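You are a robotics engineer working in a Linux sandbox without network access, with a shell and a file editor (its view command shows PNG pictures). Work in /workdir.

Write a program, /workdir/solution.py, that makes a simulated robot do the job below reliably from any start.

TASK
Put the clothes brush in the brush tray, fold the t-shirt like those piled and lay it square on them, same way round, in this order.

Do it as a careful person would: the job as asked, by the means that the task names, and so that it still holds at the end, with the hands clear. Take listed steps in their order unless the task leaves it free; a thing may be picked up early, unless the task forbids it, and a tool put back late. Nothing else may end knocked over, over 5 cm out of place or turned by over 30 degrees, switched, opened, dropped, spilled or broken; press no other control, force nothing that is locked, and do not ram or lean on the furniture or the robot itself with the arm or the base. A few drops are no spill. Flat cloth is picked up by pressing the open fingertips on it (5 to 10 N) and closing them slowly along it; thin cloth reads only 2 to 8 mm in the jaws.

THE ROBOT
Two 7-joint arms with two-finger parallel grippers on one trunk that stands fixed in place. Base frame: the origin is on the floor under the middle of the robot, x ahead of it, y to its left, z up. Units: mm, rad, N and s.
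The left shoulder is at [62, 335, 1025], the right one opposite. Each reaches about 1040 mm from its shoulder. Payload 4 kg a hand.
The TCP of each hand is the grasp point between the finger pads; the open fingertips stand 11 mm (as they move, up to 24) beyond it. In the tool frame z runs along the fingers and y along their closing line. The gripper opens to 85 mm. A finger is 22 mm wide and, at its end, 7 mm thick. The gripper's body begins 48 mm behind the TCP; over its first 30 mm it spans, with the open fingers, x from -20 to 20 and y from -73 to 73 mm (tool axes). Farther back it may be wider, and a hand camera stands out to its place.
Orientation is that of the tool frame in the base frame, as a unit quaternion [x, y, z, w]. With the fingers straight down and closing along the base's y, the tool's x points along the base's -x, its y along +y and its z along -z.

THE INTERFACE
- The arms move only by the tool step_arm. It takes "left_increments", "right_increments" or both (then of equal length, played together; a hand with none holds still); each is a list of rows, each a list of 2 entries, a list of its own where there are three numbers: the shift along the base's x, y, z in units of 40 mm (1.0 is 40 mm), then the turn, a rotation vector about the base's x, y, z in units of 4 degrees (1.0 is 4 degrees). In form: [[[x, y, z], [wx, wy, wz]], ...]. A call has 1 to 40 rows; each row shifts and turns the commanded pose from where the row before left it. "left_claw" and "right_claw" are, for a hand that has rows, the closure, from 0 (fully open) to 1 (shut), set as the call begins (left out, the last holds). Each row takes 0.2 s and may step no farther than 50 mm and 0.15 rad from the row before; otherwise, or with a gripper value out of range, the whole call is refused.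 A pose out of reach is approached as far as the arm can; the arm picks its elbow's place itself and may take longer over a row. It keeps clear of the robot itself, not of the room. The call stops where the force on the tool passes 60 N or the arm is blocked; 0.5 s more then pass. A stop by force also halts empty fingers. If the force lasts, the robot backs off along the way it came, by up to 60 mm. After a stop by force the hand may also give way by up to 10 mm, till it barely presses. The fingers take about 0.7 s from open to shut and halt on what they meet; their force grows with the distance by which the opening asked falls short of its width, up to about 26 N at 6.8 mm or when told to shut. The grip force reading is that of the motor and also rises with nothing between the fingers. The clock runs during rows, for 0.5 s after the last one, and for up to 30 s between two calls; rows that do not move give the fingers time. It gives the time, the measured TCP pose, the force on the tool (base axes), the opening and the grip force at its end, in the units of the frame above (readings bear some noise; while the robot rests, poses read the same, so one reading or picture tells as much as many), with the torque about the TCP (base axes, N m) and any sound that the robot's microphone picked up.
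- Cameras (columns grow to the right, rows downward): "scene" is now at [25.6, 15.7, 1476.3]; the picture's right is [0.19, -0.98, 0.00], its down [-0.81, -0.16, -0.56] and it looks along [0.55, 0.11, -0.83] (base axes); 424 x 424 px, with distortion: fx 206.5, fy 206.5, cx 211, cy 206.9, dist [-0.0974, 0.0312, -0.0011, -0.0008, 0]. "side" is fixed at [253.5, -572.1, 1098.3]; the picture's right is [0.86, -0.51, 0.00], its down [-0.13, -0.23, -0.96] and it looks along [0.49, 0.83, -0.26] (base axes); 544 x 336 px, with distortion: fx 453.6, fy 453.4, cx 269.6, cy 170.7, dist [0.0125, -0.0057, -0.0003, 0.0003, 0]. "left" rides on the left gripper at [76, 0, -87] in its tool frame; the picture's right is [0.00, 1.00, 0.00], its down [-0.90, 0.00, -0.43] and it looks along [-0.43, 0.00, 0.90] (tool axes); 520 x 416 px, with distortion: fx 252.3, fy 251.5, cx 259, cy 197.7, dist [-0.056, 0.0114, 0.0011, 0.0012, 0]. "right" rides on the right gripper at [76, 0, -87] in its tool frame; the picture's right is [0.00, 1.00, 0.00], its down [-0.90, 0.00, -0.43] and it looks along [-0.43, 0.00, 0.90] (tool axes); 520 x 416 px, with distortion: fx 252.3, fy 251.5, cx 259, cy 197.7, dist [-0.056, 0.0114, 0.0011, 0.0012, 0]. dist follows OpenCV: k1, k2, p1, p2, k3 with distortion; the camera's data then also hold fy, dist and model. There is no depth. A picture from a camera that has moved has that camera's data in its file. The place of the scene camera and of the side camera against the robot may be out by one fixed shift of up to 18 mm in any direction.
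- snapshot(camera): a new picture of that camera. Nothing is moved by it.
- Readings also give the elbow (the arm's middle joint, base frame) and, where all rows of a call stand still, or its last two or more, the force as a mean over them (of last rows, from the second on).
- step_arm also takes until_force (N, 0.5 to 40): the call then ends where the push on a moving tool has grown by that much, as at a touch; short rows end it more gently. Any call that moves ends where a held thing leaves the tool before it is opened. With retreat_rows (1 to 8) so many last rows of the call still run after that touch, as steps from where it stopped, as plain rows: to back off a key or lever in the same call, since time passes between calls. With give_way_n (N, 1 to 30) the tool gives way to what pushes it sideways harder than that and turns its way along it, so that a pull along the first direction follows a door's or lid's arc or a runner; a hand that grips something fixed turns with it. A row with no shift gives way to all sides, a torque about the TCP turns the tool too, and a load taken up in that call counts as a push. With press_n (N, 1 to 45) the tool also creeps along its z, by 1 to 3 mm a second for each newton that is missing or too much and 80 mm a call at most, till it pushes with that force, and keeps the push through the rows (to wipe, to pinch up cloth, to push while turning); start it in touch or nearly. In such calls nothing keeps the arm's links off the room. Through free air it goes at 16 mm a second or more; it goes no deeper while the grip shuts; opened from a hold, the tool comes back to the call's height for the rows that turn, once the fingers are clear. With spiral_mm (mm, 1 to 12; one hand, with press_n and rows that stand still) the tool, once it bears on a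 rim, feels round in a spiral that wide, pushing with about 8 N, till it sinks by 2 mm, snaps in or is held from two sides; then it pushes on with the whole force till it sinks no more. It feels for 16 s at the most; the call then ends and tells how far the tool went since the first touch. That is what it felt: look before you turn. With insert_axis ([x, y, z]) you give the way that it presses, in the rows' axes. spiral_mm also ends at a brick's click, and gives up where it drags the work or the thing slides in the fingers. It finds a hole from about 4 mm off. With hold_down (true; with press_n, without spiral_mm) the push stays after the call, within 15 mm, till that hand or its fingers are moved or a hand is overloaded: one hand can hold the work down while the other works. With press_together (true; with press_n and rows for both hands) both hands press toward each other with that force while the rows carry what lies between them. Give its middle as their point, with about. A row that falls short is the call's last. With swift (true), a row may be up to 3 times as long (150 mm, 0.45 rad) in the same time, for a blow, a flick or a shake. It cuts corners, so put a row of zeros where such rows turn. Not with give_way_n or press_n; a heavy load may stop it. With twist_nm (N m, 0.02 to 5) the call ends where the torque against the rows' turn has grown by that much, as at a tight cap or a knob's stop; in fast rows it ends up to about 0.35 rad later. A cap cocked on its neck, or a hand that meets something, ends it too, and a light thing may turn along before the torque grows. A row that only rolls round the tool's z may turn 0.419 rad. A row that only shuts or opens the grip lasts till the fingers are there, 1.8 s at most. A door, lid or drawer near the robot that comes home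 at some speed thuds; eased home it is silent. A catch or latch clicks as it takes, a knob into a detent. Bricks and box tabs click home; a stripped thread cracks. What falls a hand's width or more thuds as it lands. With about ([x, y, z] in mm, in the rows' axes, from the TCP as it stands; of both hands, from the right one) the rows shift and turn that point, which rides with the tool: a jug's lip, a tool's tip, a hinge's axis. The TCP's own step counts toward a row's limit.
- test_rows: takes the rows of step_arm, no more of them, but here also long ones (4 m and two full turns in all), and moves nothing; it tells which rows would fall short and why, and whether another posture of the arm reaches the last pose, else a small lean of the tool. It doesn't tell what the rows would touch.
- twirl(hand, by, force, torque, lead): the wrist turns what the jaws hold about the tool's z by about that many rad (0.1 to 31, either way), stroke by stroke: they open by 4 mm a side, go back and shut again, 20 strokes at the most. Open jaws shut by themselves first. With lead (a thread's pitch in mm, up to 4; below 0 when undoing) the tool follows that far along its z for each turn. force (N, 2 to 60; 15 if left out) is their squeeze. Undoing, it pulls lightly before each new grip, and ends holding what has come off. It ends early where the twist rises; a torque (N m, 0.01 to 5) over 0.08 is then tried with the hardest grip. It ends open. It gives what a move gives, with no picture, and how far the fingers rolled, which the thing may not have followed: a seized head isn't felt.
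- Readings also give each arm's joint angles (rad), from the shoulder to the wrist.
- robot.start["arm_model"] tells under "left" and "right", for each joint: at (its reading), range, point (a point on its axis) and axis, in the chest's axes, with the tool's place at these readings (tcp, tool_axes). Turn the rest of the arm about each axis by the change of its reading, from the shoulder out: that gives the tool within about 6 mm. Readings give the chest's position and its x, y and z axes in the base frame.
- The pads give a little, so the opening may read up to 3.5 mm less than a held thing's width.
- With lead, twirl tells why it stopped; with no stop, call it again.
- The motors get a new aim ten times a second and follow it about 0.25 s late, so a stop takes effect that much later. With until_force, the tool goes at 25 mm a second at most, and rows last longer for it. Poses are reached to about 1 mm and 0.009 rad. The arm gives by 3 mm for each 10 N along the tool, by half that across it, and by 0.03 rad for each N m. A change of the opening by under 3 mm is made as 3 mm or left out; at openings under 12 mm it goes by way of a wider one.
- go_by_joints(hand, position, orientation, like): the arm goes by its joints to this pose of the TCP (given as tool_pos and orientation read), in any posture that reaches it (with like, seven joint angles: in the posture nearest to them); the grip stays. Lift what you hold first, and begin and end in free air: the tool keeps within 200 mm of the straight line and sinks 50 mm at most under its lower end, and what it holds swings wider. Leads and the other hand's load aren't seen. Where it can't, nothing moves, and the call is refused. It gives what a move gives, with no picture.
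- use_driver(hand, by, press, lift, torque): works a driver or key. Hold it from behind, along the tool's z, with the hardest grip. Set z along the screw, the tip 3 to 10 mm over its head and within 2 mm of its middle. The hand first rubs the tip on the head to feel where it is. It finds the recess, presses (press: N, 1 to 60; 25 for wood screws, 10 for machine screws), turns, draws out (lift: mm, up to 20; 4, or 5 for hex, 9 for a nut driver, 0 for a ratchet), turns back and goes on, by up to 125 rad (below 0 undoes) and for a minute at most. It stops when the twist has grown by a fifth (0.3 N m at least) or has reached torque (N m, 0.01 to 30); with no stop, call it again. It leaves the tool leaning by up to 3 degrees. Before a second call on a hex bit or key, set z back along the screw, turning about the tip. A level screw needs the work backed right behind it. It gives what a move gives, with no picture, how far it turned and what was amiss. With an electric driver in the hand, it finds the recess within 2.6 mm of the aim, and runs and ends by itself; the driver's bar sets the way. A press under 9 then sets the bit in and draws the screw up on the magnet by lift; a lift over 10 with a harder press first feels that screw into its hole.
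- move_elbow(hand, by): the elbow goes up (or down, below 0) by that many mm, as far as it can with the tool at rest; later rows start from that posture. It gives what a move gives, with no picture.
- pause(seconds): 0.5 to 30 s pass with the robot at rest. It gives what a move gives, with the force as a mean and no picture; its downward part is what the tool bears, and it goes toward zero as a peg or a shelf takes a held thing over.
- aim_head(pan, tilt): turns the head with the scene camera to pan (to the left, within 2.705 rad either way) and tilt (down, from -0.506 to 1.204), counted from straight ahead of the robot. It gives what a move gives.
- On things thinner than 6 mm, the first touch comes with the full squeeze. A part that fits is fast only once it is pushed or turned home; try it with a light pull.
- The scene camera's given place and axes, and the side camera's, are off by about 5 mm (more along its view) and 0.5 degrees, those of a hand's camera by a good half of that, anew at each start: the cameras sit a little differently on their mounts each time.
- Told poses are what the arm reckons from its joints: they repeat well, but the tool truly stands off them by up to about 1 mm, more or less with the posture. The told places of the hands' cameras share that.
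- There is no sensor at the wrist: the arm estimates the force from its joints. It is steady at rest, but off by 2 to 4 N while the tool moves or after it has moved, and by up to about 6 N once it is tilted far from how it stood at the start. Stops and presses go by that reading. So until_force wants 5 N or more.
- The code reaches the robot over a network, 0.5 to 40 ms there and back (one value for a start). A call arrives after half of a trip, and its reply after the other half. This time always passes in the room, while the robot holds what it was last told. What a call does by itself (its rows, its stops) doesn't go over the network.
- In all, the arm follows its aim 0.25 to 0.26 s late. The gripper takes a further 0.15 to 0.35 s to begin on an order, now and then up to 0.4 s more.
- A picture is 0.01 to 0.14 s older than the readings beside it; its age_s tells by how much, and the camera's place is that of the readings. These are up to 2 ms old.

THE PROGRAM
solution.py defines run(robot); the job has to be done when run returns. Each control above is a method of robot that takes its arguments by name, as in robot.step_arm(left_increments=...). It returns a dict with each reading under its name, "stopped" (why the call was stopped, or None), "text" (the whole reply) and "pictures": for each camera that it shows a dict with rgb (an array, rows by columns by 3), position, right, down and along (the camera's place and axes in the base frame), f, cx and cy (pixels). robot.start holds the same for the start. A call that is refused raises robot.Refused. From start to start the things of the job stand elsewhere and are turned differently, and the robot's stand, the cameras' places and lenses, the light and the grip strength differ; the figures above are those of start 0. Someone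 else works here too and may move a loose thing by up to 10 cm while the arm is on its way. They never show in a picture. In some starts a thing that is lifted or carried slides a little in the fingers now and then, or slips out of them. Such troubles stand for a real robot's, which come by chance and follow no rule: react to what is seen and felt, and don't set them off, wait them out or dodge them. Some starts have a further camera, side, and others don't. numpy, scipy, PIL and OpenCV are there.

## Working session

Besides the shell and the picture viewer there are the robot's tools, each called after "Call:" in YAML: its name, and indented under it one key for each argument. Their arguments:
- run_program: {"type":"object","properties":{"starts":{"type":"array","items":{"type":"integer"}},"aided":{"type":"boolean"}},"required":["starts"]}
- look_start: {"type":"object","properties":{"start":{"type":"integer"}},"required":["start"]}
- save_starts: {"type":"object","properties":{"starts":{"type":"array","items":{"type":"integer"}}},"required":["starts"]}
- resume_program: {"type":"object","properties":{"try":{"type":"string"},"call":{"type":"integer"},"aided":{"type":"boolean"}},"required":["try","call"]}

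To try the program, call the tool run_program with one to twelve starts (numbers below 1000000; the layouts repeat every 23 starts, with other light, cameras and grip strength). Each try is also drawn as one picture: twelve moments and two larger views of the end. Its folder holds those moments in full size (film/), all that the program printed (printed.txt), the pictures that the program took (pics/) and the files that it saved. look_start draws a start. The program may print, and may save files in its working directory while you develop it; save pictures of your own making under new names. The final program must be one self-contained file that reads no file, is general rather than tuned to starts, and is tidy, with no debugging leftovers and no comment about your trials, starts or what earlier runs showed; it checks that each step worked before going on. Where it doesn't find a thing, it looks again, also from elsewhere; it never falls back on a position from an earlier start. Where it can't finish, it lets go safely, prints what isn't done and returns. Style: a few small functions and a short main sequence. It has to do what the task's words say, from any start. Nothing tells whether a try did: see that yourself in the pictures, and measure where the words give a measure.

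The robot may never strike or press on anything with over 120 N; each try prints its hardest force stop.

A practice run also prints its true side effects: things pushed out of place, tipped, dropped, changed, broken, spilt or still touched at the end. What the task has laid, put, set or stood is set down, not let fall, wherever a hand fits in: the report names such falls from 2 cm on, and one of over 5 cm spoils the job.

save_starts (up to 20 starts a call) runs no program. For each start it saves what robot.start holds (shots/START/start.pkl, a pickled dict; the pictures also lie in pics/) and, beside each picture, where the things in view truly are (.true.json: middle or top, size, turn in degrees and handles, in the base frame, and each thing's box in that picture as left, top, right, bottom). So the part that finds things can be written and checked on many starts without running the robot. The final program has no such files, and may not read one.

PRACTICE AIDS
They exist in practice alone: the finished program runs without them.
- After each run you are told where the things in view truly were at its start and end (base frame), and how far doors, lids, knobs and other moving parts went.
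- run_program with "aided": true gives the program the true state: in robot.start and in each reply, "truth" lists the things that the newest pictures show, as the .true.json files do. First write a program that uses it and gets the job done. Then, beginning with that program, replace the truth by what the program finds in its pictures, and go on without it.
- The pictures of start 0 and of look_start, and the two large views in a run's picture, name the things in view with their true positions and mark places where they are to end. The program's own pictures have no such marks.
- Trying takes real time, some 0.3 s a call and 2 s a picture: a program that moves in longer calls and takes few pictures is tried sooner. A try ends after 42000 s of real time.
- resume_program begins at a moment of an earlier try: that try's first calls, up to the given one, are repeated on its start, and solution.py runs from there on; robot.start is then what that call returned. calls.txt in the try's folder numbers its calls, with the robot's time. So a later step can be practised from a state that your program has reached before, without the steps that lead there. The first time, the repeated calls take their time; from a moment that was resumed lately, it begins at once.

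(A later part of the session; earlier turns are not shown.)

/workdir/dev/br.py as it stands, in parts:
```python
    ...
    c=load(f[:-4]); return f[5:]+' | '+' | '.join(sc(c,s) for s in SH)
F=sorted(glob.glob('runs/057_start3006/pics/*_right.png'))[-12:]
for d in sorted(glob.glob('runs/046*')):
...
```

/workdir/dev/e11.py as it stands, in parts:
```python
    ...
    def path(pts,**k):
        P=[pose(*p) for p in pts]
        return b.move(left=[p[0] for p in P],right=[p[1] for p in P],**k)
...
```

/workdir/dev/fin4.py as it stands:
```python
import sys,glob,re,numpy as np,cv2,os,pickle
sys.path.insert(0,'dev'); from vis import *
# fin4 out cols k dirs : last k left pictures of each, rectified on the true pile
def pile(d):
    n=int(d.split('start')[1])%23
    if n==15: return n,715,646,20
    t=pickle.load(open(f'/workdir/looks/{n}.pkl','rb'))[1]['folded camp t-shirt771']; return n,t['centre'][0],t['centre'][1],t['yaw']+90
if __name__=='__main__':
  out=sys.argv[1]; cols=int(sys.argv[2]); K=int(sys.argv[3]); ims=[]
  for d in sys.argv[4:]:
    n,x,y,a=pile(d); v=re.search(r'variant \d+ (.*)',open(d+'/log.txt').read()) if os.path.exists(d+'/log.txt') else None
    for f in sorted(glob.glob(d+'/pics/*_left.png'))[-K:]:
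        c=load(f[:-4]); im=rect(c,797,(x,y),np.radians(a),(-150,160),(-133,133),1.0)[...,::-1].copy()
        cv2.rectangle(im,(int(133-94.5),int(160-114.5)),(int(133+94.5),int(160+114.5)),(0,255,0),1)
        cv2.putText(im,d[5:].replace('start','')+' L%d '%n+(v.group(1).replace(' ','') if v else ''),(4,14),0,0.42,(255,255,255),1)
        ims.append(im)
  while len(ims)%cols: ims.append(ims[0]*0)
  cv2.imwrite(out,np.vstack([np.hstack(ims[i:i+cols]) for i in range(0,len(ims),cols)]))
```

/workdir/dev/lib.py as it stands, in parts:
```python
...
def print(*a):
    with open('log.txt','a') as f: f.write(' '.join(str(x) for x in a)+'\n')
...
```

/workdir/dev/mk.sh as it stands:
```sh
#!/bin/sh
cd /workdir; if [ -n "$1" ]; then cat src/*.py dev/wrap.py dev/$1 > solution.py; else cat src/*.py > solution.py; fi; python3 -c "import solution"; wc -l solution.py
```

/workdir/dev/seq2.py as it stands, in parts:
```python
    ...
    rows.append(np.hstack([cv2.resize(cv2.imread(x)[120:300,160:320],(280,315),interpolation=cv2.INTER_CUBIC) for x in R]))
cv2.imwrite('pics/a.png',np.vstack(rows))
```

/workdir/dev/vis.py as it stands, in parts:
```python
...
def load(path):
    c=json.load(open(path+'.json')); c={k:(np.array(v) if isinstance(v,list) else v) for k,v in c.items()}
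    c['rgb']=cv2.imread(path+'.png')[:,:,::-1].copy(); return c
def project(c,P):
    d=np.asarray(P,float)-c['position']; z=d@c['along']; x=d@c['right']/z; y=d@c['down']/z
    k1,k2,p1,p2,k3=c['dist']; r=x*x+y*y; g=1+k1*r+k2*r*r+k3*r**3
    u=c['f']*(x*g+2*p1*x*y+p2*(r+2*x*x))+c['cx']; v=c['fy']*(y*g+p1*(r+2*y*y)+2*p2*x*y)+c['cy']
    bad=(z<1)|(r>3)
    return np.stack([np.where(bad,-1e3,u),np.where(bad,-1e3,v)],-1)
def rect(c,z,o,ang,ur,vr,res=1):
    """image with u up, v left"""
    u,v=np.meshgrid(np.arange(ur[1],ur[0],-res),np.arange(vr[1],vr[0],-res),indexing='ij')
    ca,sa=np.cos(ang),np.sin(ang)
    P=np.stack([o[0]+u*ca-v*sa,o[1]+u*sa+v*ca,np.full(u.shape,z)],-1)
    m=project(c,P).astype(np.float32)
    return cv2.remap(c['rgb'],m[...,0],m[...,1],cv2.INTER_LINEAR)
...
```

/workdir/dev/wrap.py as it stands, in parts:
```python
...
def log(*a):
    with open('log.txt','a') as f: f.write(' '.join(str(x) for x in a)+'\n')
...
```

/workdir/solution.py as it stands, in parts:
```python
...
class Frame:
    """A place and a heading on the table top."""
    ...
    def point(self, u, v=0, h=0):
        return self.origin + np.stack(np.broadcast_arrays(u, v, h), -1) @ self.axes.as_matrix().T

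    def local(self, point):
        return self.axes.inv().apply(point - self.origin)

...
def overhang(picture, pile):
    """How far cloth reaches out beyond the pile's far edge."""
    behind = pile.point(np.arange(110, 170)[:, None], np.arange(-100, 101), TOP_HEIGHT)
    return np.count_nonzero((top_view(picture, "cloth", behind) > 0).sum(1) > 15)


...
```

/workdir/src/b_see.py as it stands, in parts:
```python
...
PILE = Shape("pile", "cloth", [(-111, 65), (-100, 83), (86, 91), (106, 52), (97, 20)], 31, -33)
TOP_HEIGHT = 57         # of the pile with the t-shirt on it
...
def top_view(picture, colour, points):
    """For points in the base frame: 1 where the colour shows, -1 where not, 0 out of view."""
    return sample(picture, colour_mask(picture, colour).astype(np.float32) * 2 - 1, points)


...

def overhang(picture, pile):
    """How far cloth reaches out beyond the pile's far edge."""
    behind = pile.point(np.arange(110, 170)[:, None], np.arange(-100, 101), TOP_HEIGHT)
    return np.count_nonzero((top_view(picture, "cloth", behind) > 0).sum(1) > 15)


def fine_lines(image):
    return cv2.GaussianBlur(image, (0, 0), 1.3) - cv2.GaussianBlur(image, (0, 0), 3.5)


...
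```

View /workdir/pics/f.png

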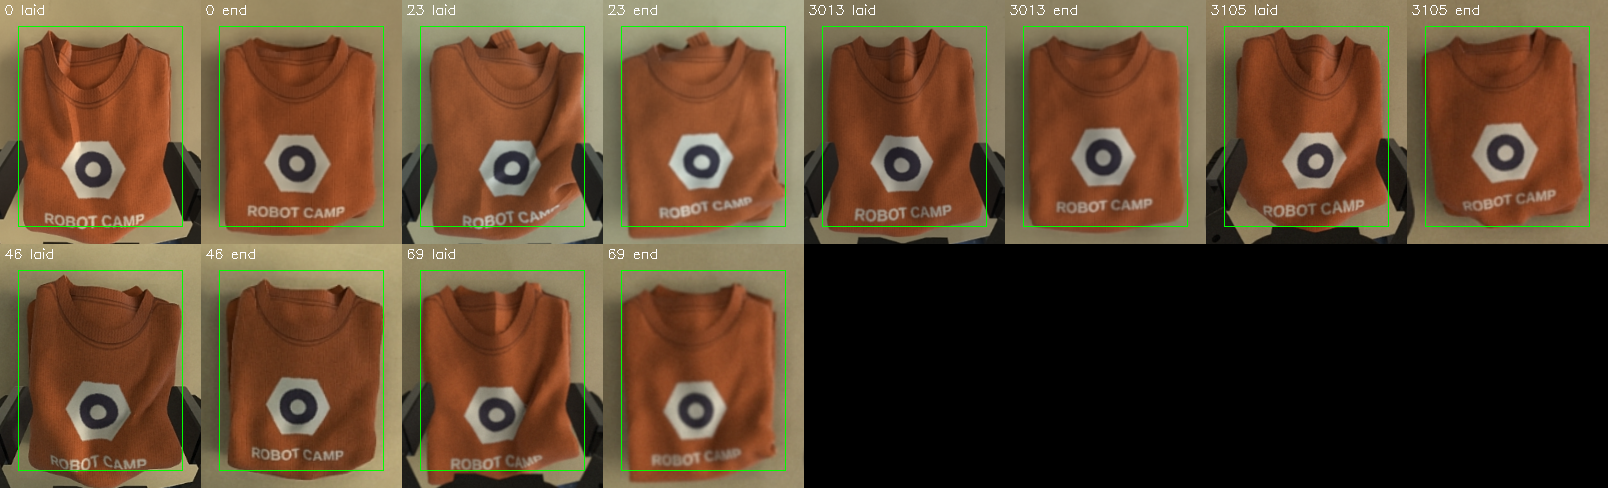

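```bash
cd /workdir && grep -H STRIP runs/061_*/log.txt runs/057_*/log.txt | sed 's/runs.//; s/.log.txt: *STRIP//' | cut -c1-260; python3 - <<'E'
import cv2,numpy as np,glob,sys
sys.path.insert(0,'dev'); sys.path.insert(0,'.')
from vis import *; from fin4 import pile
import solution as S
ims=[]
for d in sorted(glob.glob('runs/059_*')+glob.glob('runs/060_*')):
    n,x,y,a=pile(d); P=S.Frame((x,y),a)
    c=load(sorted(glob.glob(d+'/pics/*_right.png'))[-1][:-4])
    print(d[-4:],n,P.local(c['position']).round(),S.overhang(c,P))
    im=rect(c,797,(x,y),np.radians(a),(40,150),(-130,130),1.0)[...,::-1].copy(); cv2.line(im,(30,40),(230,40),(0,255,0),1)
    cv2.putText(im,'%s u%d oh%d'%(d[-4:],P.local(c['position'])[0],S.overhang(c,P)),(4,14),0,.45,(255,255,255),1); ims.append(im)
cv2.imwrite('pics/a.png',np.vstack([np.hstack(ims[i:i+6]) for i in range(0,24,6)]))
E
```

```text
061_start0 w [173, 172, 174, 175, 171, 174, 172] mid [-0.5, 1.0, 0.0, -0.5, -0.5, -3.0, -4.0] u -3 479 logo 5.4 flaps [[2, 9, 2], [3, -23, 1], [344, 55, 5], [335, -78, 1], [431, 8, 2]] 763.0
061_start23 w [172, 176, 180, 182, 175, 174, 175] mid [-2.0, -1.0, 0.0, 1.0, 0.5, 0.0, 0.5] u 0 479 logo -0.5 flaps [[2, 17, 2], [1, -26, 1], [343, 62, 11], [338, -66, 1], [430, -1, 2]] 762.0
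061_start3013 w [169, 173, 175, 177, 174, 175, 177] mid [-1.5, 0.5, 0.5, 0.5, 0.0, -1.5, -2.5] u 0 479 logo 4.1 flaps [[6, 6, 2], [6, -22, 2], [350, 54, 12], [338, -70, 1], [431, 5, 2]] 762.0
061_start3105 w [174, 179, 184, 183, 179, 178, 176] mid [-3.0, 1.5, 3.0, 1.5, 0.5, 1.0, -1.0] u 1 479 logo -2.6 flaps [[12, 17, 2], [2, -24, 1], [345, 61, 6], [332, -56, 1], [430, -3, 2]] 765.0
061_start46 w [168, 171, 175, 175, 169, 165, 166] mid [-1.0, 0.5, 0.5, 0.5, 0.5, -3.5, -5.0] u -1 479 logo 4.9 flaps [[6, 7, 2], [2, -21, 2], [351, 61, 12], [325, -80, 1], [431, 4, 2]] 762.0
061_start69 w [170, 171, 172, 175, 171, 171, 170] mid [1.0, 1.5, 0.0, -0.5, -1.5, -3.5, -4.0] u 2 479 logo 4.1 flaps [[3, 10, 2], [3, -21, 1], [345, 56, 5], [336, -76, 1], [431, 6, 2]] 763.0
057_start12 w [170, 168, 173, 173, 172, 173, 173] mid [-2.0, 0.0, 0.5, 0.5, -1.0, -2.5, -3.5] u 1 443 logo 3.5 flaps [[3, 6, 2], [3, -21, 1], [348, 56, 10], [336, -76, 1], [430, 4, 2]] 762.0
057_start17 w [160, 161, 164, 166, 167, 168, 172] mid [-3.0, -0.5, 0.0, 1.0, 0.5, -1.0, -2.0] u 4 437 logo 0.0 flaps [[5, 2, 2], [7, -29, 2], [352, 63, 5], [345, -67, 1], [430, -1, 2]] 763.0
057_start3000 w [164, 166, 172, 172, 169, 170, 168] mid [-3.0, -1.0, 1.0, 0.0, -0.5, -1.0, 0.0] u 1 479 logo 3.4 flaps [[9, -2, 2], [1, -22, 1], [346, 66, 11], [341, -75, 1], [431, 0, 2]] 762.0
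057_start3005 w [172, 174, 176, 176, 176, 177, 174] mid [-1.0, 1.0, -1.0, 0.0, 0.0, -0.5, 0.0] u -3 444 logo 2.8 flaps [[5, 5, 2], [-1, -23, 2], [342, 63, 11], [341, -69, 1], [428, 0, 2]] 762.0
057_start3008 w [166, 169, 171, 173, 171, 171, 171] mid [-1.0, 1.5, 0.5, 0.5, -0.5, -1.5, -1.5] u 1 441 logo 1.4 flaps [[10, 5, 2], [4, -19, 2], [346, 63, 9], [342, -71, 1], [432, -4, 2]] 762.0
057_start3011 w [166, 167, 171, 170, 166, 168, 168] mid [-1.0, -0.5, 0.5, 1.0, 0.0, -1.0, -2.0] u 4 437 logo 3.7 flaps [[6, 4, 2], [1, -28, 1], [343, 60, 9], [341, -75, 1], [430, -3, 2]] 762.0
057_start37 w [166, 168, 173, 174, 175, 175, 175] mid [-2.0, 1.0, 0.5, 1.0, -0.5, -1.5, -2.5] u -2 445 logo -0.5 flaps [[9, 4, 2], [2, -17, 2], [347, 62, 9], [343, -70, 1], [431, -5, 2]] 762.0
057_start41 w [169, 171, 170, 171, 170, 170, 169] mid [-2.5, -0.5, -1.0, -1.5, -1.0, -2.0, -2.5] u 3 442 logo 3.9 flaps [[3, 6, 2], [2, -24, 1], [347, 58, 7], [336, -75, 1], [430, 5, 2]] 761.0
057_start5 w [170, 170, 171, 171, 168, 170, 171] mid [-2.0, 0.0, 1.5, -0.5, 0.0, -3.0, -2.5] u 3 443 logo 2.1 flaps [[2, 9, 2], [4, -24, 2], [347, 60, 10], [339, -75, 1], [429, 5, 2]] 762.0
057_start72 w [171, 171, 172, 176, 171, 172, 171] mid [-3.5, -1.5, 0.0, 0.0, -0.5, -3.0, -3.5] u -1 445 logo 4.7 flaps [[3, 4, 2], [3, -25, 1], [345, 56, 7], [336, -77, 1], [429, 9, 2]] 761.0
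057_start78 w [165, 170, 171, 174, 172, 174, 171] mid [-1.5, 0.0, -0.5, 0.0, -1.0, -1.0, -0.5] u 2 479 logo 1.2 flaps [[8, 4, 2], [3, -17, 1], [345, 61, 9], [340, -72, 1], [430, -4, 2]] 762.0
3012 22 [  41. -511.  377.] 3
3013 0 [ 190. -415.  376.] 4
3014 1 [  89. -403.  376.] 1
3015 2 [ -43. -423.  376.] 0
3016 3 [-103. -375.  377.] 0
3017 4 [  19. -373.  377.] 0
3018 5 [   9. -327.  378.] 0
3019 6 [  -0. -382.  377.] 0
3020 7 [  24. -362.  377.] 0
3021 8 [ 116. -385.  379.] 10
3022 9 [ 145. -333.  375.] 0
3029 16 [ 106. -319.  375.] 0
3105 0 [ 189. -414.  376.] 5
3115 10 [ 107. -495.  377.] 1
3116 11 [ 162. -261.  374.] 4
3117 12 [ 100. -359.  377.] 0
3118 13 [  95. -402.  376.] 0
3119 14 [  50. -309.  378.] 3
3120 15 [-133. -409.  376.] 5
3122 17 [ 132. -336.  378.] 0
3123 18 [ 180. -359.  376.] 0
3124 19 [-136. -306.  378.] 0
3125 20 [  30. -396.  375.] 0
3126 21 [ -26. -363.  376.] 0
```

View /workdir/pics/a.png

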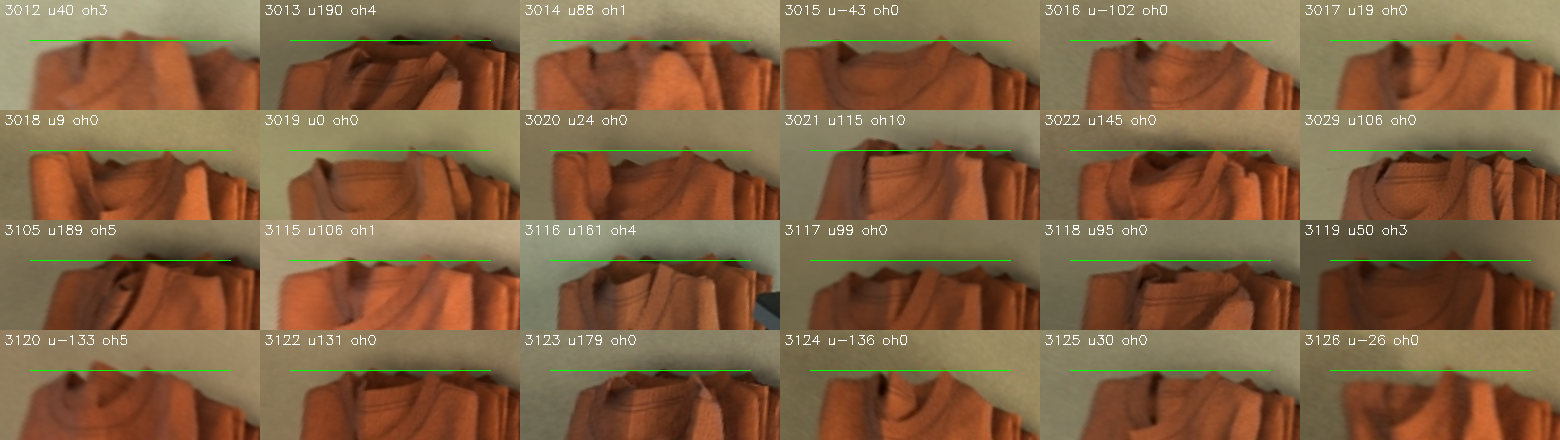

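```bash
cd /workdir && python3 - <<'E'
p='src/b_see.py'; s=open(p).read()
old=s[s.index('def overhang'):s.index('def fine_lines')]
new='''def overhang(picture, pile):
    """How far cloth at least reaches out beyond the pile's far edge, whichever layer it belongs to."""
    layers = (pile.point(np.arange(110, 170)[:, None], np.arange(-100, 101), h) for h in (PILE.height, TOP_HEIGHT))
    return min(np.count_nonzero((top_view(picture, "cloth", layer) > 0).sum(1) > 15) for layer in layers)


'''
open(p,'w').write(s.replace(old,new))
E
dev/mk.sh; python3 - <<'E'
import cv2,numpy as np,glob,sys,re,os
sys.path.insert(0,'dev'); sys.path.insert(0,'.')
from vis import *; from fin4 import pile
import solution as S, solution_059 as O
for d in sorted(glob.glob('runs/057_*')+glob.glob('runs/059_*')+glob.glob('runs/06[01]_*')):
    n,x,y,a=pile(d); t=''
    if os.path.exists(d+'/log.txt'):
        L=open(d+'/log.txt').read(); m=re.search(r'pile \[\s*([-\d.]+)\s+([-\d.]+)\s+[-\d.]+\s*\] ([-\d.e]+)',L)
        if not m: continue
        x,y,a=map(float,m.groups()); L=L.split('\n'); t=L[[k for k,l in enumerate(L) if l.startswith('OVERHANG')][0]-1][25:125]
    P=S.Frame((x,y),a)
    cs=[load(f[:-4]) for f in sorted(glob.glob(d+'/pics/*_right.png'))[-2:]]; c=[c for c in cs if c['position'][1]>100][0]
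    print(d[5:],n,int(P.local(c['position'])[0]),O.overhang(c,P),S.overhang(c,P),t)
E
```

```text
609 solution.py
057_start12 12 98 0 0 [[80, -18, 62], [99, -15, 58], [11, 59, 70], [3, -67, 50]]) ('neck', [87, 1, 77]) ('centre', [-17, 2
057_start17 17 139 8 6 [[79, 5, 62], [99, -11, 63], [44, 64, 55], [48, -48, 52]]) ('neck', [109, 0, 54]) ('centre', [1, 4, 
057_start3000 10 111 0 0 [[73, -8, 70], [75, 8, 53], [17, 63, 62], [11, -67, 47]]) ('neck', [97, -3, 67]) ('centre', [-16, 2,
057_start3005 15 -129 1 1 [[84, -8, 64], [89, -9, 51], [14, 62, 67], [16, -68, 54]]) ('neck', [99, -4, 68]) ('centre', [-12, -
057_start3008 18 175 6 2 [[74, 5, 67], [100, -9, 54], [5, 73, 63], [34, -49, 56]]) ('neck', [96, 20, 70]) ('centre', [-13, 6,
057_start3011 21 -24 3 3 [[79, 2, 65], [99, -14, 54], [10, 65, 58], [32, -60, 48]]) ('neck', [100, 5, 78]) ('centre', [-10, 5
057_start37 14 48 0 0 [[75, -7, 58], [104, -27, 56], [13, 62, 57], [22, -62, 55]]) ('neck', [94, 2, 56]) ('centre', [-14, 
057_start41 18 177 7 2 [[78, 9, 61], [110, -22, 56], [9, 72, 67], [29, -56, 54]]) ('neck', [94, 37, 61]) ('centre', [-9, 7,
057_start5 5 16 1 1 [[75, -6, 62], [117, -41, 55], [16, 61, 65], [21, -65, 58]]) ('neck', [98, 10, 66]) ('centre', [-11,
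057_start72 3 -98 6 6 [[82, -8, 73], [101, -20, 59], [3, 65, 62], [11, -67, 52]]) ('neck', [87, 10, 74]) ('centre', [-17, 
057_start78 9 135 0 0 [[77, -5, 68], [90, 1, 60], [5, 64, 62], [18, -63, 49]]) ('neck', [95, 2, 77]) ('centre', [-15, 0, 6
059_start3012 22 40 3 3 
059_start3013 0 190 4 0 
059_start3014 1 88 1 1 
059_start3015 2 -43 0 0 
059_start3016 3 -102 0 0 
059_start3017 4 19 0 0 
059_start3018 5 9 0 0 
059_start3019 6 0 0 0 
059_start3020 7 24 0 0 
059_start3021 8 115 10 10 
059_start3022 9 145 0 0 
059_start3029 16 106 0 0 
060_start3105 0 189 5 0 
060_start3115 10 106 1 1 
060_start3116 11 161 4 0 
060_start3117 12 99 0 0 
060_start3118 13 95 0 0 
060_start3119 14 50 3 3 
060_start3120 15 -133 5 5 
060_start3122 17 131 0 0 
060_start3123 18 179 0 0 
060_start3124 19 -136 0 0 
060_start3125 20 30 0 0 
060_start3126 21 -26 0 0 
061_start0 0 192 11 5 [[76, 2, 64], [111, -37, 51], [7, 64, 65], [8, -64, 49]]) ('neck', [88, 23, 60]) ('centre', [-15, 4,
061_start23 0 191 11 5 [[77, 23, 63], [118, 5, 56], [16, 53, 71], [16, -65, 52]]) ('neck', [97, -10, 59]) ('centre', [-10, 
061_start3013 0 190 5 0 [[75, -10, 64], [97, -12, 55], [18, 58, 62], [15, -64, 54]]) ('neck', [100, 8, 72]) ('centre', [-12,
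061_start3105 0 190 6 0 [[84, 39, 66], [104, -6, 59], [18, 53, 63], [7, -57, 53]]) ('neck', [99, -16, 81]) ('centre', [-10, 
061_start46 0 190 6 0 [[91, 10, 67], [92, 4, 49], [28, 53, 66], [2, -74, 43]]) ('neck', [98, -8, 67]) ('centre', [-11, 1, 
061_start69 0 191 11 5 [[77, 7, 66], [105, -23, 56], [6, 64, 62], [10, -66, 52]]) ('neck', [90, 15, 74]) ('centre', [-16, 5
```

Call:
run_program:
  starts: [3221,3223,3220,3226,3228,3231,3234,3236,3238,3239,3242,3243]

```text
start 3221: the program ran to its end; ended at 189 s after 97 calls; force stops 0; side effects: none; picture: runs/062_start3221/film.png
truly, at the start (base frame, mm): clothes brush middle [637.0, -26.0, 754.0], turned -10.0 degrees; brush tray top [696.0, -207.0, 744.0], turned 29.0 degrees; orange camp t-shirt middle [745.0, 199.0, 742.0], its own corners (two of the hem, then the upper outer ends) [[502.0, 349.0, 742.0], [526.0, 16.0, 742.0], [877.0, -45.0, 743.0], [842.0, 458.0, 743.0]], the middle of its top edge [947.0, 213.0, 742.0], 100% lying open; brush tray middle [696.0, -207.0, 754.0], turned 29.0 degrees
truly, at the end (base frame, mm): clothes brush middle [697.0, -207.0, 758.0], turned 28.0 degrees; brush tray top [696.0, -207.0, 744.0], turned 29.0 degrees; orange camp t-shirt middle [600.0, 613.0, 797.0], its own corners (two of the hem, then the upper outer ends) [[684.0, 609.0, 792.0], [688.0, 616.0, 803.0], [627.0, 680.0, 793.0], [646.0, 559.0, 790.0]], the middle of its top edge [706.0, 624.0, 785.0], 25% lying open; folded camp t-shirt middle [612.0, 612.0, 771.0], turned -86.0 degrees; folded camp t-shirt middle [611.0, 602.0, 750.0], turned -89.0 degrees; brush tray middle [696.0, -207.0, 754.0], turned 29.0 degrees

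start 3223: the program ran to its end; ended at 198 s after 111 calls; force stops 0; side effects: none; picture: runs/062_start3223/film.png
truly, at the start (base frame, mm): clothes brush middle [636.0, -42.0, 754.0], turned 30.0 degrees; brush tray top [724.0, -218.0, 744.0], turned 23.0 degrees; orange camp t-shirt middle [757.0, 196.0, 742.0], its own corners (two of the hem, then the upper outer ends) [[501.0, 323.0, 742.0], [554.0, -5.0, 742.0], [910.0, -35.0, 743.0], [830.0, 463.0, 743.0]], the middle of its top edge [957.0, 228.0, 742.0], 100% lying open; brush tray middle [724.0, -218.0, 754.0], turned 23.0 degrees
truly, at the end (base frame, mm): clothes brush middle [724.0, -217.0, 758.0], turned 22.0 degrees; brush tray top [724.0, -218.0, 744.0], turned 23.0 degrees; orange camp t-shirt middle [636.0, 595.0, 795.0], its own corners (two of the hem, then the upper outer ends) [[702.0, 655.0, 798.0], [746.0, 638.0, 794.0], [630.0, 662.0, 798.0], [695.0, 551.0, 792.0]], the middle of its top edge [728.0, 651.0, 789.0], 25% lying open; folded camp t-shirt middle [649.0, 598.0, 771.0], turned -63.0 degrees; folded camp t-shirt middle [652.0, 594.0, 750.0], turned -65.0 degrees; brush tray middle [724.0, -218.0, 754.0], turned 23.0 degrees

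start 3220: the program ran to its end; ended at 182 s after 97 calls; force stops 0; side effects: none; picture: runs/062_start3220/film.png
truly, at the start (base frame, mm): clothes brush middle [692.0, 77.0, 754.0], turned 13.0 degrees; brush tray top [717.0, -78.0, 744.0], turned 9.0 degrees; orange camp t-shirt middle [704.0, 292.0, 742.0], its own corners (two of the hem, then the upper outer ends) [[441.0, 403.0, 742.0], [515.0, 78.0, 742.0], [872.0, 71.0, 743.0], [760.0, 563.0, 743.0]], the middle of its top edge [901.0, 337.0, 742.0], 100% lying open; folded camp t-shirt middle [538.0, 631.0, 771.0], turned -90.0 degrees; folded camp t-shirt middle [537.0, 620.0, 750.0], turned -92.0 degrees
truly, at the end (base frame, mm): clothes brush middle [716.0, -75.0, 758.0], turned 8.0 degrees; brush tray top [717.0, -77.0, 744.0], turned 8.0 degrees; orange camp t-shirt middle [520.0, 631.0, 795.0], its own corners (two of the hem, then the upper outer ends) [[617.0, 617.0, 799.0], [639.0, 596.0, 797.0], [551.0, 690.0, 799.0], [545.0, 557.0, 791.0]], the middle of its top edge [630.0, 638.0, 798.0], 25% lying open; folded camp t-shirt middle [538.0, 631.0, 771.0], turned -90.0 degrees; folded camp t-shirt middle [537.0, 620.0, 750.0], turned -92.0 degrees; brush tray middle [717.0, -77.0, 754.0], turned 8.0 degrees

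start 3226: the program ran to its end; ended at 174 s after 90 calls; force stops 0; side effects: none; picture: runs/062_start3226/film.png
truly, at the start (base frame, mm): clothes brush middle [628.0, -39.0, 754.0], turned 22.0 degrees; brush tray top [683.0, -145.0, 744.0], turned 5.0 degrees; orange camp t-shirt middle [735.0, 231.0, 742.0], its own corners (two of the hem, then the upper outer ends) [[471.0, 339.0, 742.0], [548.0, 15.0, 742.0], [905.0, 12.0, 743.0], [788.0, 503.0, 743.0]], the middle of its top edge [932.0, 278.0, 742.0], 100% lying open; brush tray middle [683.0, -145.0, 754.0], turned 5.0 degrees; folded camp t-shirt middle [555.0, 557.0, 771.0], turned -63.0 degrees; folded camp t-shirt middle [557.0, 555.0, 750.0], turned -66.0 degrees
truly, at the end (base frame, mm): clothes brush middle [683.0, -144.0, 758.0], turned 5.0 degrees; brush tray top [683.0, -145.0, 744.0], turned 5.0 degrees; orange camp t-shirt middle [542.0, 550.0, 794.0], its own corners (two of the hem, then the upper outer ends) [[624.0, 587.0, 802.0], [640.0, 582.0, 796.0], [541.0, 622.0, 797.0], [601.0, 507.0, 789.0]], the middle of its top edge [640.0, 598.0, 784.0], 26% lying open; folded camp t-shirt middle [555.0, 557.0, 771.0], turned -63.0 degrees; folded camp t-shirt middle [557.0, 555.0, 750.0], turned -66.0 degrees; brush tray middle [683.0, -145.0, 754.0], turned 5.0 degrees

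start 3228: the program ran to its end; ended at 192 s after 106 calls; force stops 0; side effects: none; picture: runs/062_start3228/film.png
truly, at the start (base frame, mm): clothes brush middle [602.0, -40.0, 754.0], turned 12.0 degrees; brush tray top [659.0, -199.0, 744.0], turned -20.0 degrees; orange camp t-shirt middle [733.0, 205.0, 742.0], its own corners (two of the hem, then the upper outer ends) [[489.0, 352.0, 742.0], [516.0, 20.0, 742.0], [869.0, -37.0, 743.0], [827.0, 466.0, 743.0]], the middle of its top edge [935.0, 222.0, 742.0], 100% lying open; brush tray middle [659.0, -199.0, 754.0], turned -20.0 degrees; folded camp t-shirt middle [676.0, 617.0, 771.0], turned -99.0 degrees; folded camp t-shirt middle [673.0, 608.0, 750.0], turned -102.0 degrees
truly, at the end (base frame, mm): clothes brush middle [659.0, -199.0, 758.0], turned -20.0 degrees; brush tray top [659.0, -199.0, 744.0], turned -20.0 degrees; orange camp t-shirt middle [665.0, 615.0, 796.0], its own corners (two of the hem, then the upper outer ends) [[761.0, 598.0, 792.0], [759.0, 536.0, 786.0], [703.0, 670.0, 797.0], [690.0, 542.0, 792.0]], the middle of its top edge [774.0, 610.0, 785.0], 25% lying open; folded camp t-shirt middle [676.0, 617.0, 771.0], turned -99.0 degrees; folded camp t-shirt middle [673.0, 608.0, 750.0], turned -102.0 degrees; brush tray middle [659.0, -199.0, 754.0], turned -20.0 degrees

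start 3231: the program ran to its end; ended at 177 s after 92 calls; force stops 0; side effects: none; picture: runs/062_start3231/film.png
truly, at the start (base frame, mm): clothes brush middle [670.0, -102.0, 754.0], turned -3.0 degrees; brush tray top [715.0, -234.0, 744.0], turned -19.0 degrees; orange camp t-shirt middle [751.0, 144.0, 742.0], its own corners (two of the hem, then the upper outer ends) [[501.0, 282.0, 742.0], [540.0, -49.0, 742.0], [895.0, -94.0, 743.0], [835.0, 408.0, 743.0]], the middle of its top edge [952.0, 167.0, 742.0], 100% lying open; brush tray middle [715.0, -234.0, 754.0], turned -19.0 degrees
truly, at the end (base frame, mm): clothes brush middle [717.0, -234.0, 758.0], turned -19.0 degrees; brush tray top [715.0, -234.0, 744.0], turned -19.0 degrees; orange camp t-shirt middle [624.0, 512.0, 796.0], its own corners (two of the hem, then the upper outer ends) [[721.0, 511.0, 796.0], [741.0, 456.0, 792.0], [664.0, 556.0, 801.0], [645.0, 444.0, 792.0]], the middle of its top edge [730.0, 491.0, 790.0], 26% lying open; folded camp t-shirt middle [630.0, 507.0, 771.0], turned -103.0 degrees; folded camp t-shirt middle [626.0, 501.0, 750.0], turned -105.0 degrees; brush tray middle [715.0, -234.0, 754.0], turned -19.0 degrees

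start 3234: the program ran to its end; ended at 175 s after 92 calls; force stops 0; side effects: none; picture: runs/062_start3234/film.png
truly, at the start (base frame, mm): clothes brush middle [688.0, -88.0, 754.0], turned 13.0 degrees; brush tray top [720.0, -232.0, 744.0], turned -34.0 degrees; orange camp t-shirt middle [760.0, 140.0, 742.0], its own corners (two of the hem, then the upper outer ends) [[531.0, 310.0, 742.0], [526.0, -23.0, 742.0], [871.0, -114.0, 743.0], [879.0, 391.0, 743.0]], the middle of its top edge [963.0, 137.0, 742.0], 100% lying open; brush tray middle [720.0, -232.0, 754.0], turned -34.0 degrees; folded camp t-shirt middle [658.0, 522.0, 771.0], turned -86.0 degrees
truly, at the end (base frame, mm): clothes brush middle [722.0, -234.0, 758.0], turned -33.0 degrees; brush tray top [720.0, -232.0, 744.0], turned -34.0 degrees; orange camp t-shirt middle [645.0, 524.0, 795.0], its own corners (two of the hem, then the upper outer ends) [[734.0, 531.0, 804.0], [747.0, 544.0, 795.0], [673.0, 587.0, 802.0], [682.0, 459.0, 783.0]], the middle of its top edge [762.0, 529.0, 797.0], 26% lying open; folded camp t-shirt middle [658.0, 522.0, 771.0], turned -86.0 degrees; folded camp t-shirt middle [660.0, 517.0, 750.0], turned -88.0 degrees; brush tray middle [720.0, -232.0, 754.0], turned -34.0 degrees

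start 3236: the program ran to its end; ended at 181 s after 97 calls; force stops 0; side effects: none; picture: runs/062_start3236/film.png
truly, at the start (base frame, mm): clothes brush middle [708.0, -63.0, 754.0], turned -11.0 degrees; brush tray top [637.0, -230.0, 744.0], turned 21.0 degrees; orange camp t-shirt middle [757.0, 180.0, 742.0], its own corners (two of the hem, then the upper outer ends) [[517.0, 335.0, 742.0], [533.0, 3.0, 742.0], [883.0, -67.0, 743.0], [860.0, 437.0, 743.0]], the middle of its top edge [959.0, 189.0, 742.0], 100% lying open; brush tray middle [637.0, -230.0, 754.0], turned 21.0 degrees; folded camp t-shirt middle [627.0, 537.0, 771.0], turned -91.0 degrees; folded camp t-shirt middle [626.0, 525.0, 750.0], turned -94.0 degrees
truly, at the end (base frame, mm): clothes brush middle [638.0, -230.0, 758.0], turned 22.0 degrees; brush tray top [637.0, -230.0, 744.0], turned 21.0 degrees; orange camp t-shirt middle [614.0, 535.0, 796.0], its own corners (two of the hem, then the upper outer ends) [[695.0, 534.0, 791.0], [708.0, 523.0, 800.0], [647.0, 599.0, 797.0], [650.0, 469.0, 787.0]], the middle of its top edge [723.0, 535.0, 783.0], 25% lying open; folded camp t-shirt middle [627.0, 537.0, 771.0], turned -91.0 degrees; folded camp t-shirt middle [626.0, 525.0, 750.0], turned -94.0 degrees; brush tray middle [637.0, -230.0, 754.0], turned 21.0 degrees

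start 3238: the program ran to its end; ended at 179 s after 90 calls; force stops 0; side effects: none; picture: runs/062_start3238/film.png
truly, at the start (base frame, mm): clothes brush middle [625.0, -28.0, 754.0], turned -8.0 degrees; brush tray top [631.0, -175.0, 744.0], turned 39.0 degrees; orange camp t-shirt middle [767.0, 203.0, 742.0], its own corners (two of the hem, then the upper outer ends) [[536.0, 369.0, 742.0], [535.0, 36.0, 742.0], [882.0, -50.0, 743.0], [882.0, 455.0, 743.0]], the middle of its top edge [970.0, 203.0, 742.0], 100% lying open; brush tray middle [631.0, -175.0, 754.0], turned 39.0 degrees; folded camp t-shirt middle [690.0, 614.0, 771.0], turned -111.0 degrees; folded camp t-shirt middle [685.0, 611.0, 750.0], turned -114.0 degrees
truly, at the end (base frame, mm): clothes brush middle [634.0, -173.0, 758.0], turned 39.0 degrees; brush tray top [631.0, -175.0, 744.0], turned 39.0 degrees; orange camp t-shirt middle [677.0, 621.0, 794.0], its own corners (two of the hem, then the upper outer ends) [[765.0, 594.0, 802.0], [773.0, 582.0, 798.0], [725.0, 673.0, 798.0], [685.0, 545.0, 788.0]], the middle of its top edge [784.0, 587.0, 793.0], 26% lying open; folded camp t-shirt middle [690.0, 614.0, 771.0], turned -111.0 degrees; folded camp t-shirt middle [685.0, 611.0, 750.0], turned -114.0 degrees; brush tray middle [631.0, -175.0, 754.0], turned 39.0 degrees

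start 3239: the program ran to its end; ended at 169 s after 92 calls; force stops 0; side effects: none; picture: runs/062_start3239/film.png
truly, at the start (base frame, mm): clothes brush middle [664.0, -68.0, 754.0], turned 7.0 degrees; brush tray top [720.0, -276.0, 744.0], turned -30.0 degrees; orange camp t-shirt middle [744.0, 150.0, 742.0], its own corners (two of the hem, then the upper outer ends) [[491.0, 281.0, 742.0], [539.0, -48.0, 742.0], [894.0, -84.0, 743.0], [822.0, 416.0, 743.0]], the middle of its top edge [945.0, 179.0, 742.0], 100% lying open; brush tray middle [720.0, -276.0, 754.0], turned -30.0 degrees
truly, at the end (base frame, mm): clothes brush middle [719.0, -275.0, 758.0], turned -30.0 degrees; brush tray top [720.0, -276.0, 744.0], turned -30.0 degrees; orange camp t-shirt middle [668.0, 542.0, 795.0], its own corners (two of the hem, then the upper outer ends) [[750.0, 581.0, 803.0], [759.0, 596.0, 795.0], [664.0, 613.0, 798.0], [731.0, 502.0, 785.0]], the middle of its top edge [768.0, 598.0, 794.0], 25% lying open; folded camp t-shirt middle [682.0, 546.0, 771.0], turned -58.0 degrees; folded camp t-shirt middle [685.0, 538.0, 750.0], turned -61.0 degrees; brush tray middle [720.0, -276.0, 754.0], turned -30.0 degrees

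start 3242: the program ran to its end; ended at 186 s after 90 calls; force stops 0; side effects: none; picture: runs/062_start3242/film.png
truly, at the start (base frame, mm): clothes brush middle [677.0, 38.0, 754.0], turned -9.0 degrees; brush tray top [673.0, -84.0, 744.0], turned 17.0 degrees; orange camp t-shirt middle [719.0, 303.0, 742.0], its own corners (two of the hem, then the upper outer ends) [[454.0, 411.0, 742.0], [532.0, 87.0, 742.0], [889.0, 84.0, 743.0], [771.0, 575.0, 743.0]], the middle of its top edge [916.0, 350.0, 742.0], 100% lying open; brush tray middle [673.0, -84.0, 754.0], turned 17.0 degrees; folded camp t-shirt middle [591.0, 711.0, 771.0], turned -79.0 degrees; folded camp t-shirt middle [592.0, 699.0, 750.0], turned -82.0 degrees
truly, at the end (base frame, mm): clothes brush middle [673.0, -82.0, 758.0], turned 17.0 degrees; brush tray top [673.0, -84.0, 744.0], turned 17.0 degrees; orange camp t-shirt middle [576.0, 710.0, 794.0], its own corners (two of the hem, then the upper outer ends) [[667.0, 712.0, 800.0], [689.0, 715.0, 792.0], [592.0, 778.0, 796.0], [625.0, 657.0, 792.0]], the middle of its top edge [686.0, 736.0, 789.0], 26% lying open; folded camp t-shirt middle [591.0, 711.0, 771.0], turned -79.0 degrees; folded camp t-shirt middle [592.0, 699.0, 750.0], turned -82.0 degrees; brush tray middle [673.0, -84.0, 754.0], turned 17.0 degrees

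start 3243: the program ran to its end; ended at 188 s after 97 calls; force stops 0; side effects: none; picture: runs/062_start3243/film.png
truly, at the start (base frame, mm): clothes brush middle [692.0, 77.0, 754.0], turned 13.0 degrees; brush tray top [717.0, -77.0, 744.0], turned 9.0 degrees; orange camp t-shirt middle [704.0, 292.0, 742.0], its own corners (two of the hem, then the upper outer ends) [[441.0, 403.0, 742.0], [515.0, 79.0, 742.0], [872.0, 72.0, 743.0], [759.0, 564.0, 743.0]], the middle of its top edge [901.0, 337.0, 742.0], 100% lying open; brush tray middle [717.0, -77.0, 754.0], turned 9.0 degrees
truly, at the end (base frame, mm): clothes brush middle [717.0, -76.0, 758.0], turned 10.0 degrees; brush tray top [717.0, -77.0, 744.0], turned 9.0 degrees; orange camp t-shirt middle [519.0, 632.0, 795.0], its own corners (two of the hem, then the upper outer ends) [[612.0, 628.0, 803.0], [629.0, 628.0, 797.0], [549.0, 691.0, 798.0], [547.0, 567.0, 789.0]], the middle of its top edge [631.0, 630.0, 800.0], 26% lying open; folded camp t-shirt middle [538.0, 631.0, 771.0], turned -90.0 degrees; folded camp t-shirt middle [537.0, 620.0, 750.0], turned -92.0 degrees; brush tray middle [717.0, -77.0, 754.0], turned 9.0 degrees
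```

```bash
cd /workdir; cp solution.py dev/solution_062.py; cmp solution.py runs/062_start3243/solution.py && echo "same as tried"; for d in runs/062_*; do echo $d "printed: $(cat $d/printed.txt)" rightpics $(ls $d/pics/*_right.png | wc -l); done; python3 dev/fin4.py pics/f.png 6 1 runs/062_start*; python3 - <<'E'
import cv2,numpy as np,glob,sys
sys.path.insert(0,'dev'); sys.path.insert(0,'.')
from vis import *; from fin4 import pile
import solution as S
us=np.arange(-150,161); vs=np.arange(-130,131)
def ext(c,P,h):
    m=(S.top_view(c,'cloth',P.point(us[:,None],vs,h))>0).astype(np.uint8)
    n,l=cv2.connectedComponents(m); m=l==l[180,130]
    return np.array([us[m.sum(1)>3][0],us[m.sum(1)>3][-1],vs[m.sum(0)>3][0],vs[m.sum(0)>3][-1]])
for d in sorted(glob.glob('runs/062_*')):
    n,x,y,a=pile(d); P=S.Frame((x,y),a); F=[load(f[:-4]) for f in sorted(glob.glob(d+'/pics/*_left.png'))]
    b=min(F[1:6],key=lambda c:np.linalg.norm(c['position']-F[-1]['position']))
    e0,e1=ext(b,P,31),ext(F[-1],P,57)
    print(d[-4:],'pile near/far/right/left',e0,'end',e1,'beyond',(e1-e0)*[-1,1,-1,1],'size',e1[1]-e1[0],e1[3]-e1[2],'vs',e0[1]-e0[0],e0[3]-e0[2])
E
grep -nE "open\(|log\(|truth|print" solution.py
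```

```text
same as tried
runs/062_start3220 printed:  rightpics 16
runs/062_start3221 printed:  rightpics 16
runs/062_start3223 printed:  rightpics 16
runs/062_start3226 printed:  rightpics 16
runs/062_start3228 printed:  rightpics 17
runs/062_start3231 printed:  rightpics 17
runs/062_start3234 printed:  rightpics 17
runs/062_start3236 printed:  rightpics 16
runs/062_start3238 printed:  rightpics 16
runs/062_start3239 printed:  rightpics 17
runs/062_start3242 printed:  rightpics 16
runs/062_start3243 printed:  rightpics 16
3220 pile near/far/right/left [-112  106  -90   93] end [-118  102  -84   89] beyond [ 6 -4 -6 -4] size 220 173 vs 218 183
3221 pile near/far/right/left [-114  107  -90   92] end [-116  108  -85   91] beyond [ 2  1 -5 -1] size 224 176 vs 221 182
3223 pile near/far/right/left [-109  113  -99   87] end [-115  114  -97   89] beyond [ 6  1 -2  2] size 229 186 vs 222 186
3226 pile near/far/right/left [-112  109  -91   93] end [-117  108  -85   88] beyond [ 5 -1 -6 -5] size 225 173 vs 221 184
3228 pile near/far/right/left [-114  104  -92   90] end [-109  105  -89   84] beyond [-5  1 -3 -6] size 214 173 vs 218 182
3231 pile near/far/right/left [-111  107  -92   92] end [-114  114  -90   91] beyond [ 3  7 -2 -1] size 228 181 vs 218 184
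3234 pile near/far/right/left [-112  109  -96   88] end [-116  110  -95   81] beyond [ 4  1 -1 -7] size 226 176 vs 221 184
3236 pile near/far/right/left [-112  109  -93   92] end [-118  110  -86   86] beyond [ 6  1 -7 -6] size 228 172 vs 221 185
3238 pile near/far/right/left [-109  113  -91   95] end [-118  117  -91   92] beyond [ 9  4  0 -3] size 235 183 vs 222 186
3239 pile near/far/right/left [-115  106  -91   94] end [-120  104  -84   88] beyond [ 5 -2 -7 -6] size 224 172 vs 221 185
3242 pile near/far/right/left [-115  105  -92   92] end [-121  111  -88   93] beyond [ 6  6 -4  1] size 232 181 vs 220 184
3243 pile near/far/right/left [-116  109  -97   90] end [-124  103  -95   86] beyond [ 8 -6 -2 -4] size 227 181 vs 225 187
56:# Half of a symmetric outline as (u, v), its height, and the u of the print on it.
69:    level = np.log(cv2.GaussianBlur(picture["rgb"].astype(np.float32), (0, 0), 0.7) + 4)
162:    lines = fine_lines(sample(picture, np.log(picture["rgb"].sum(-1, dtype=np.float32) + 12), points))
607:        print(f"Not done: {trouble}")
```

View /workdir/pics/f.png

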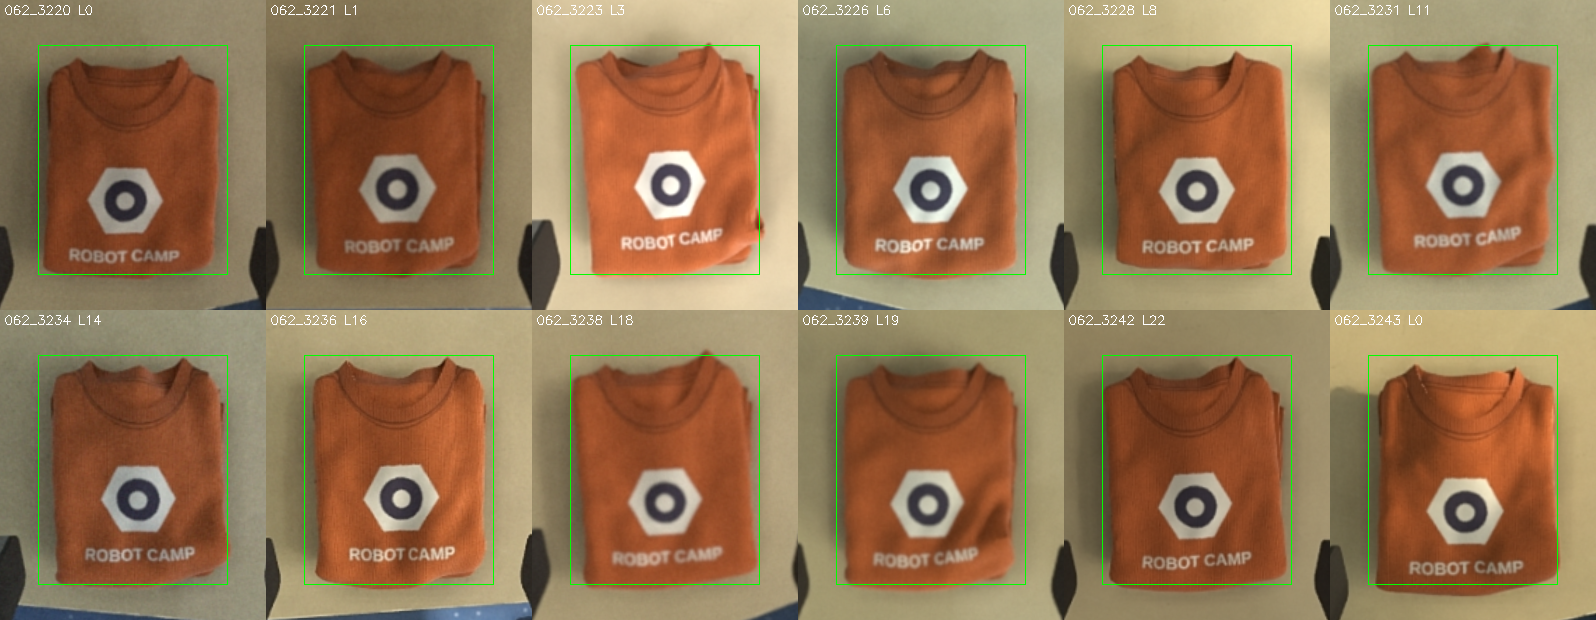

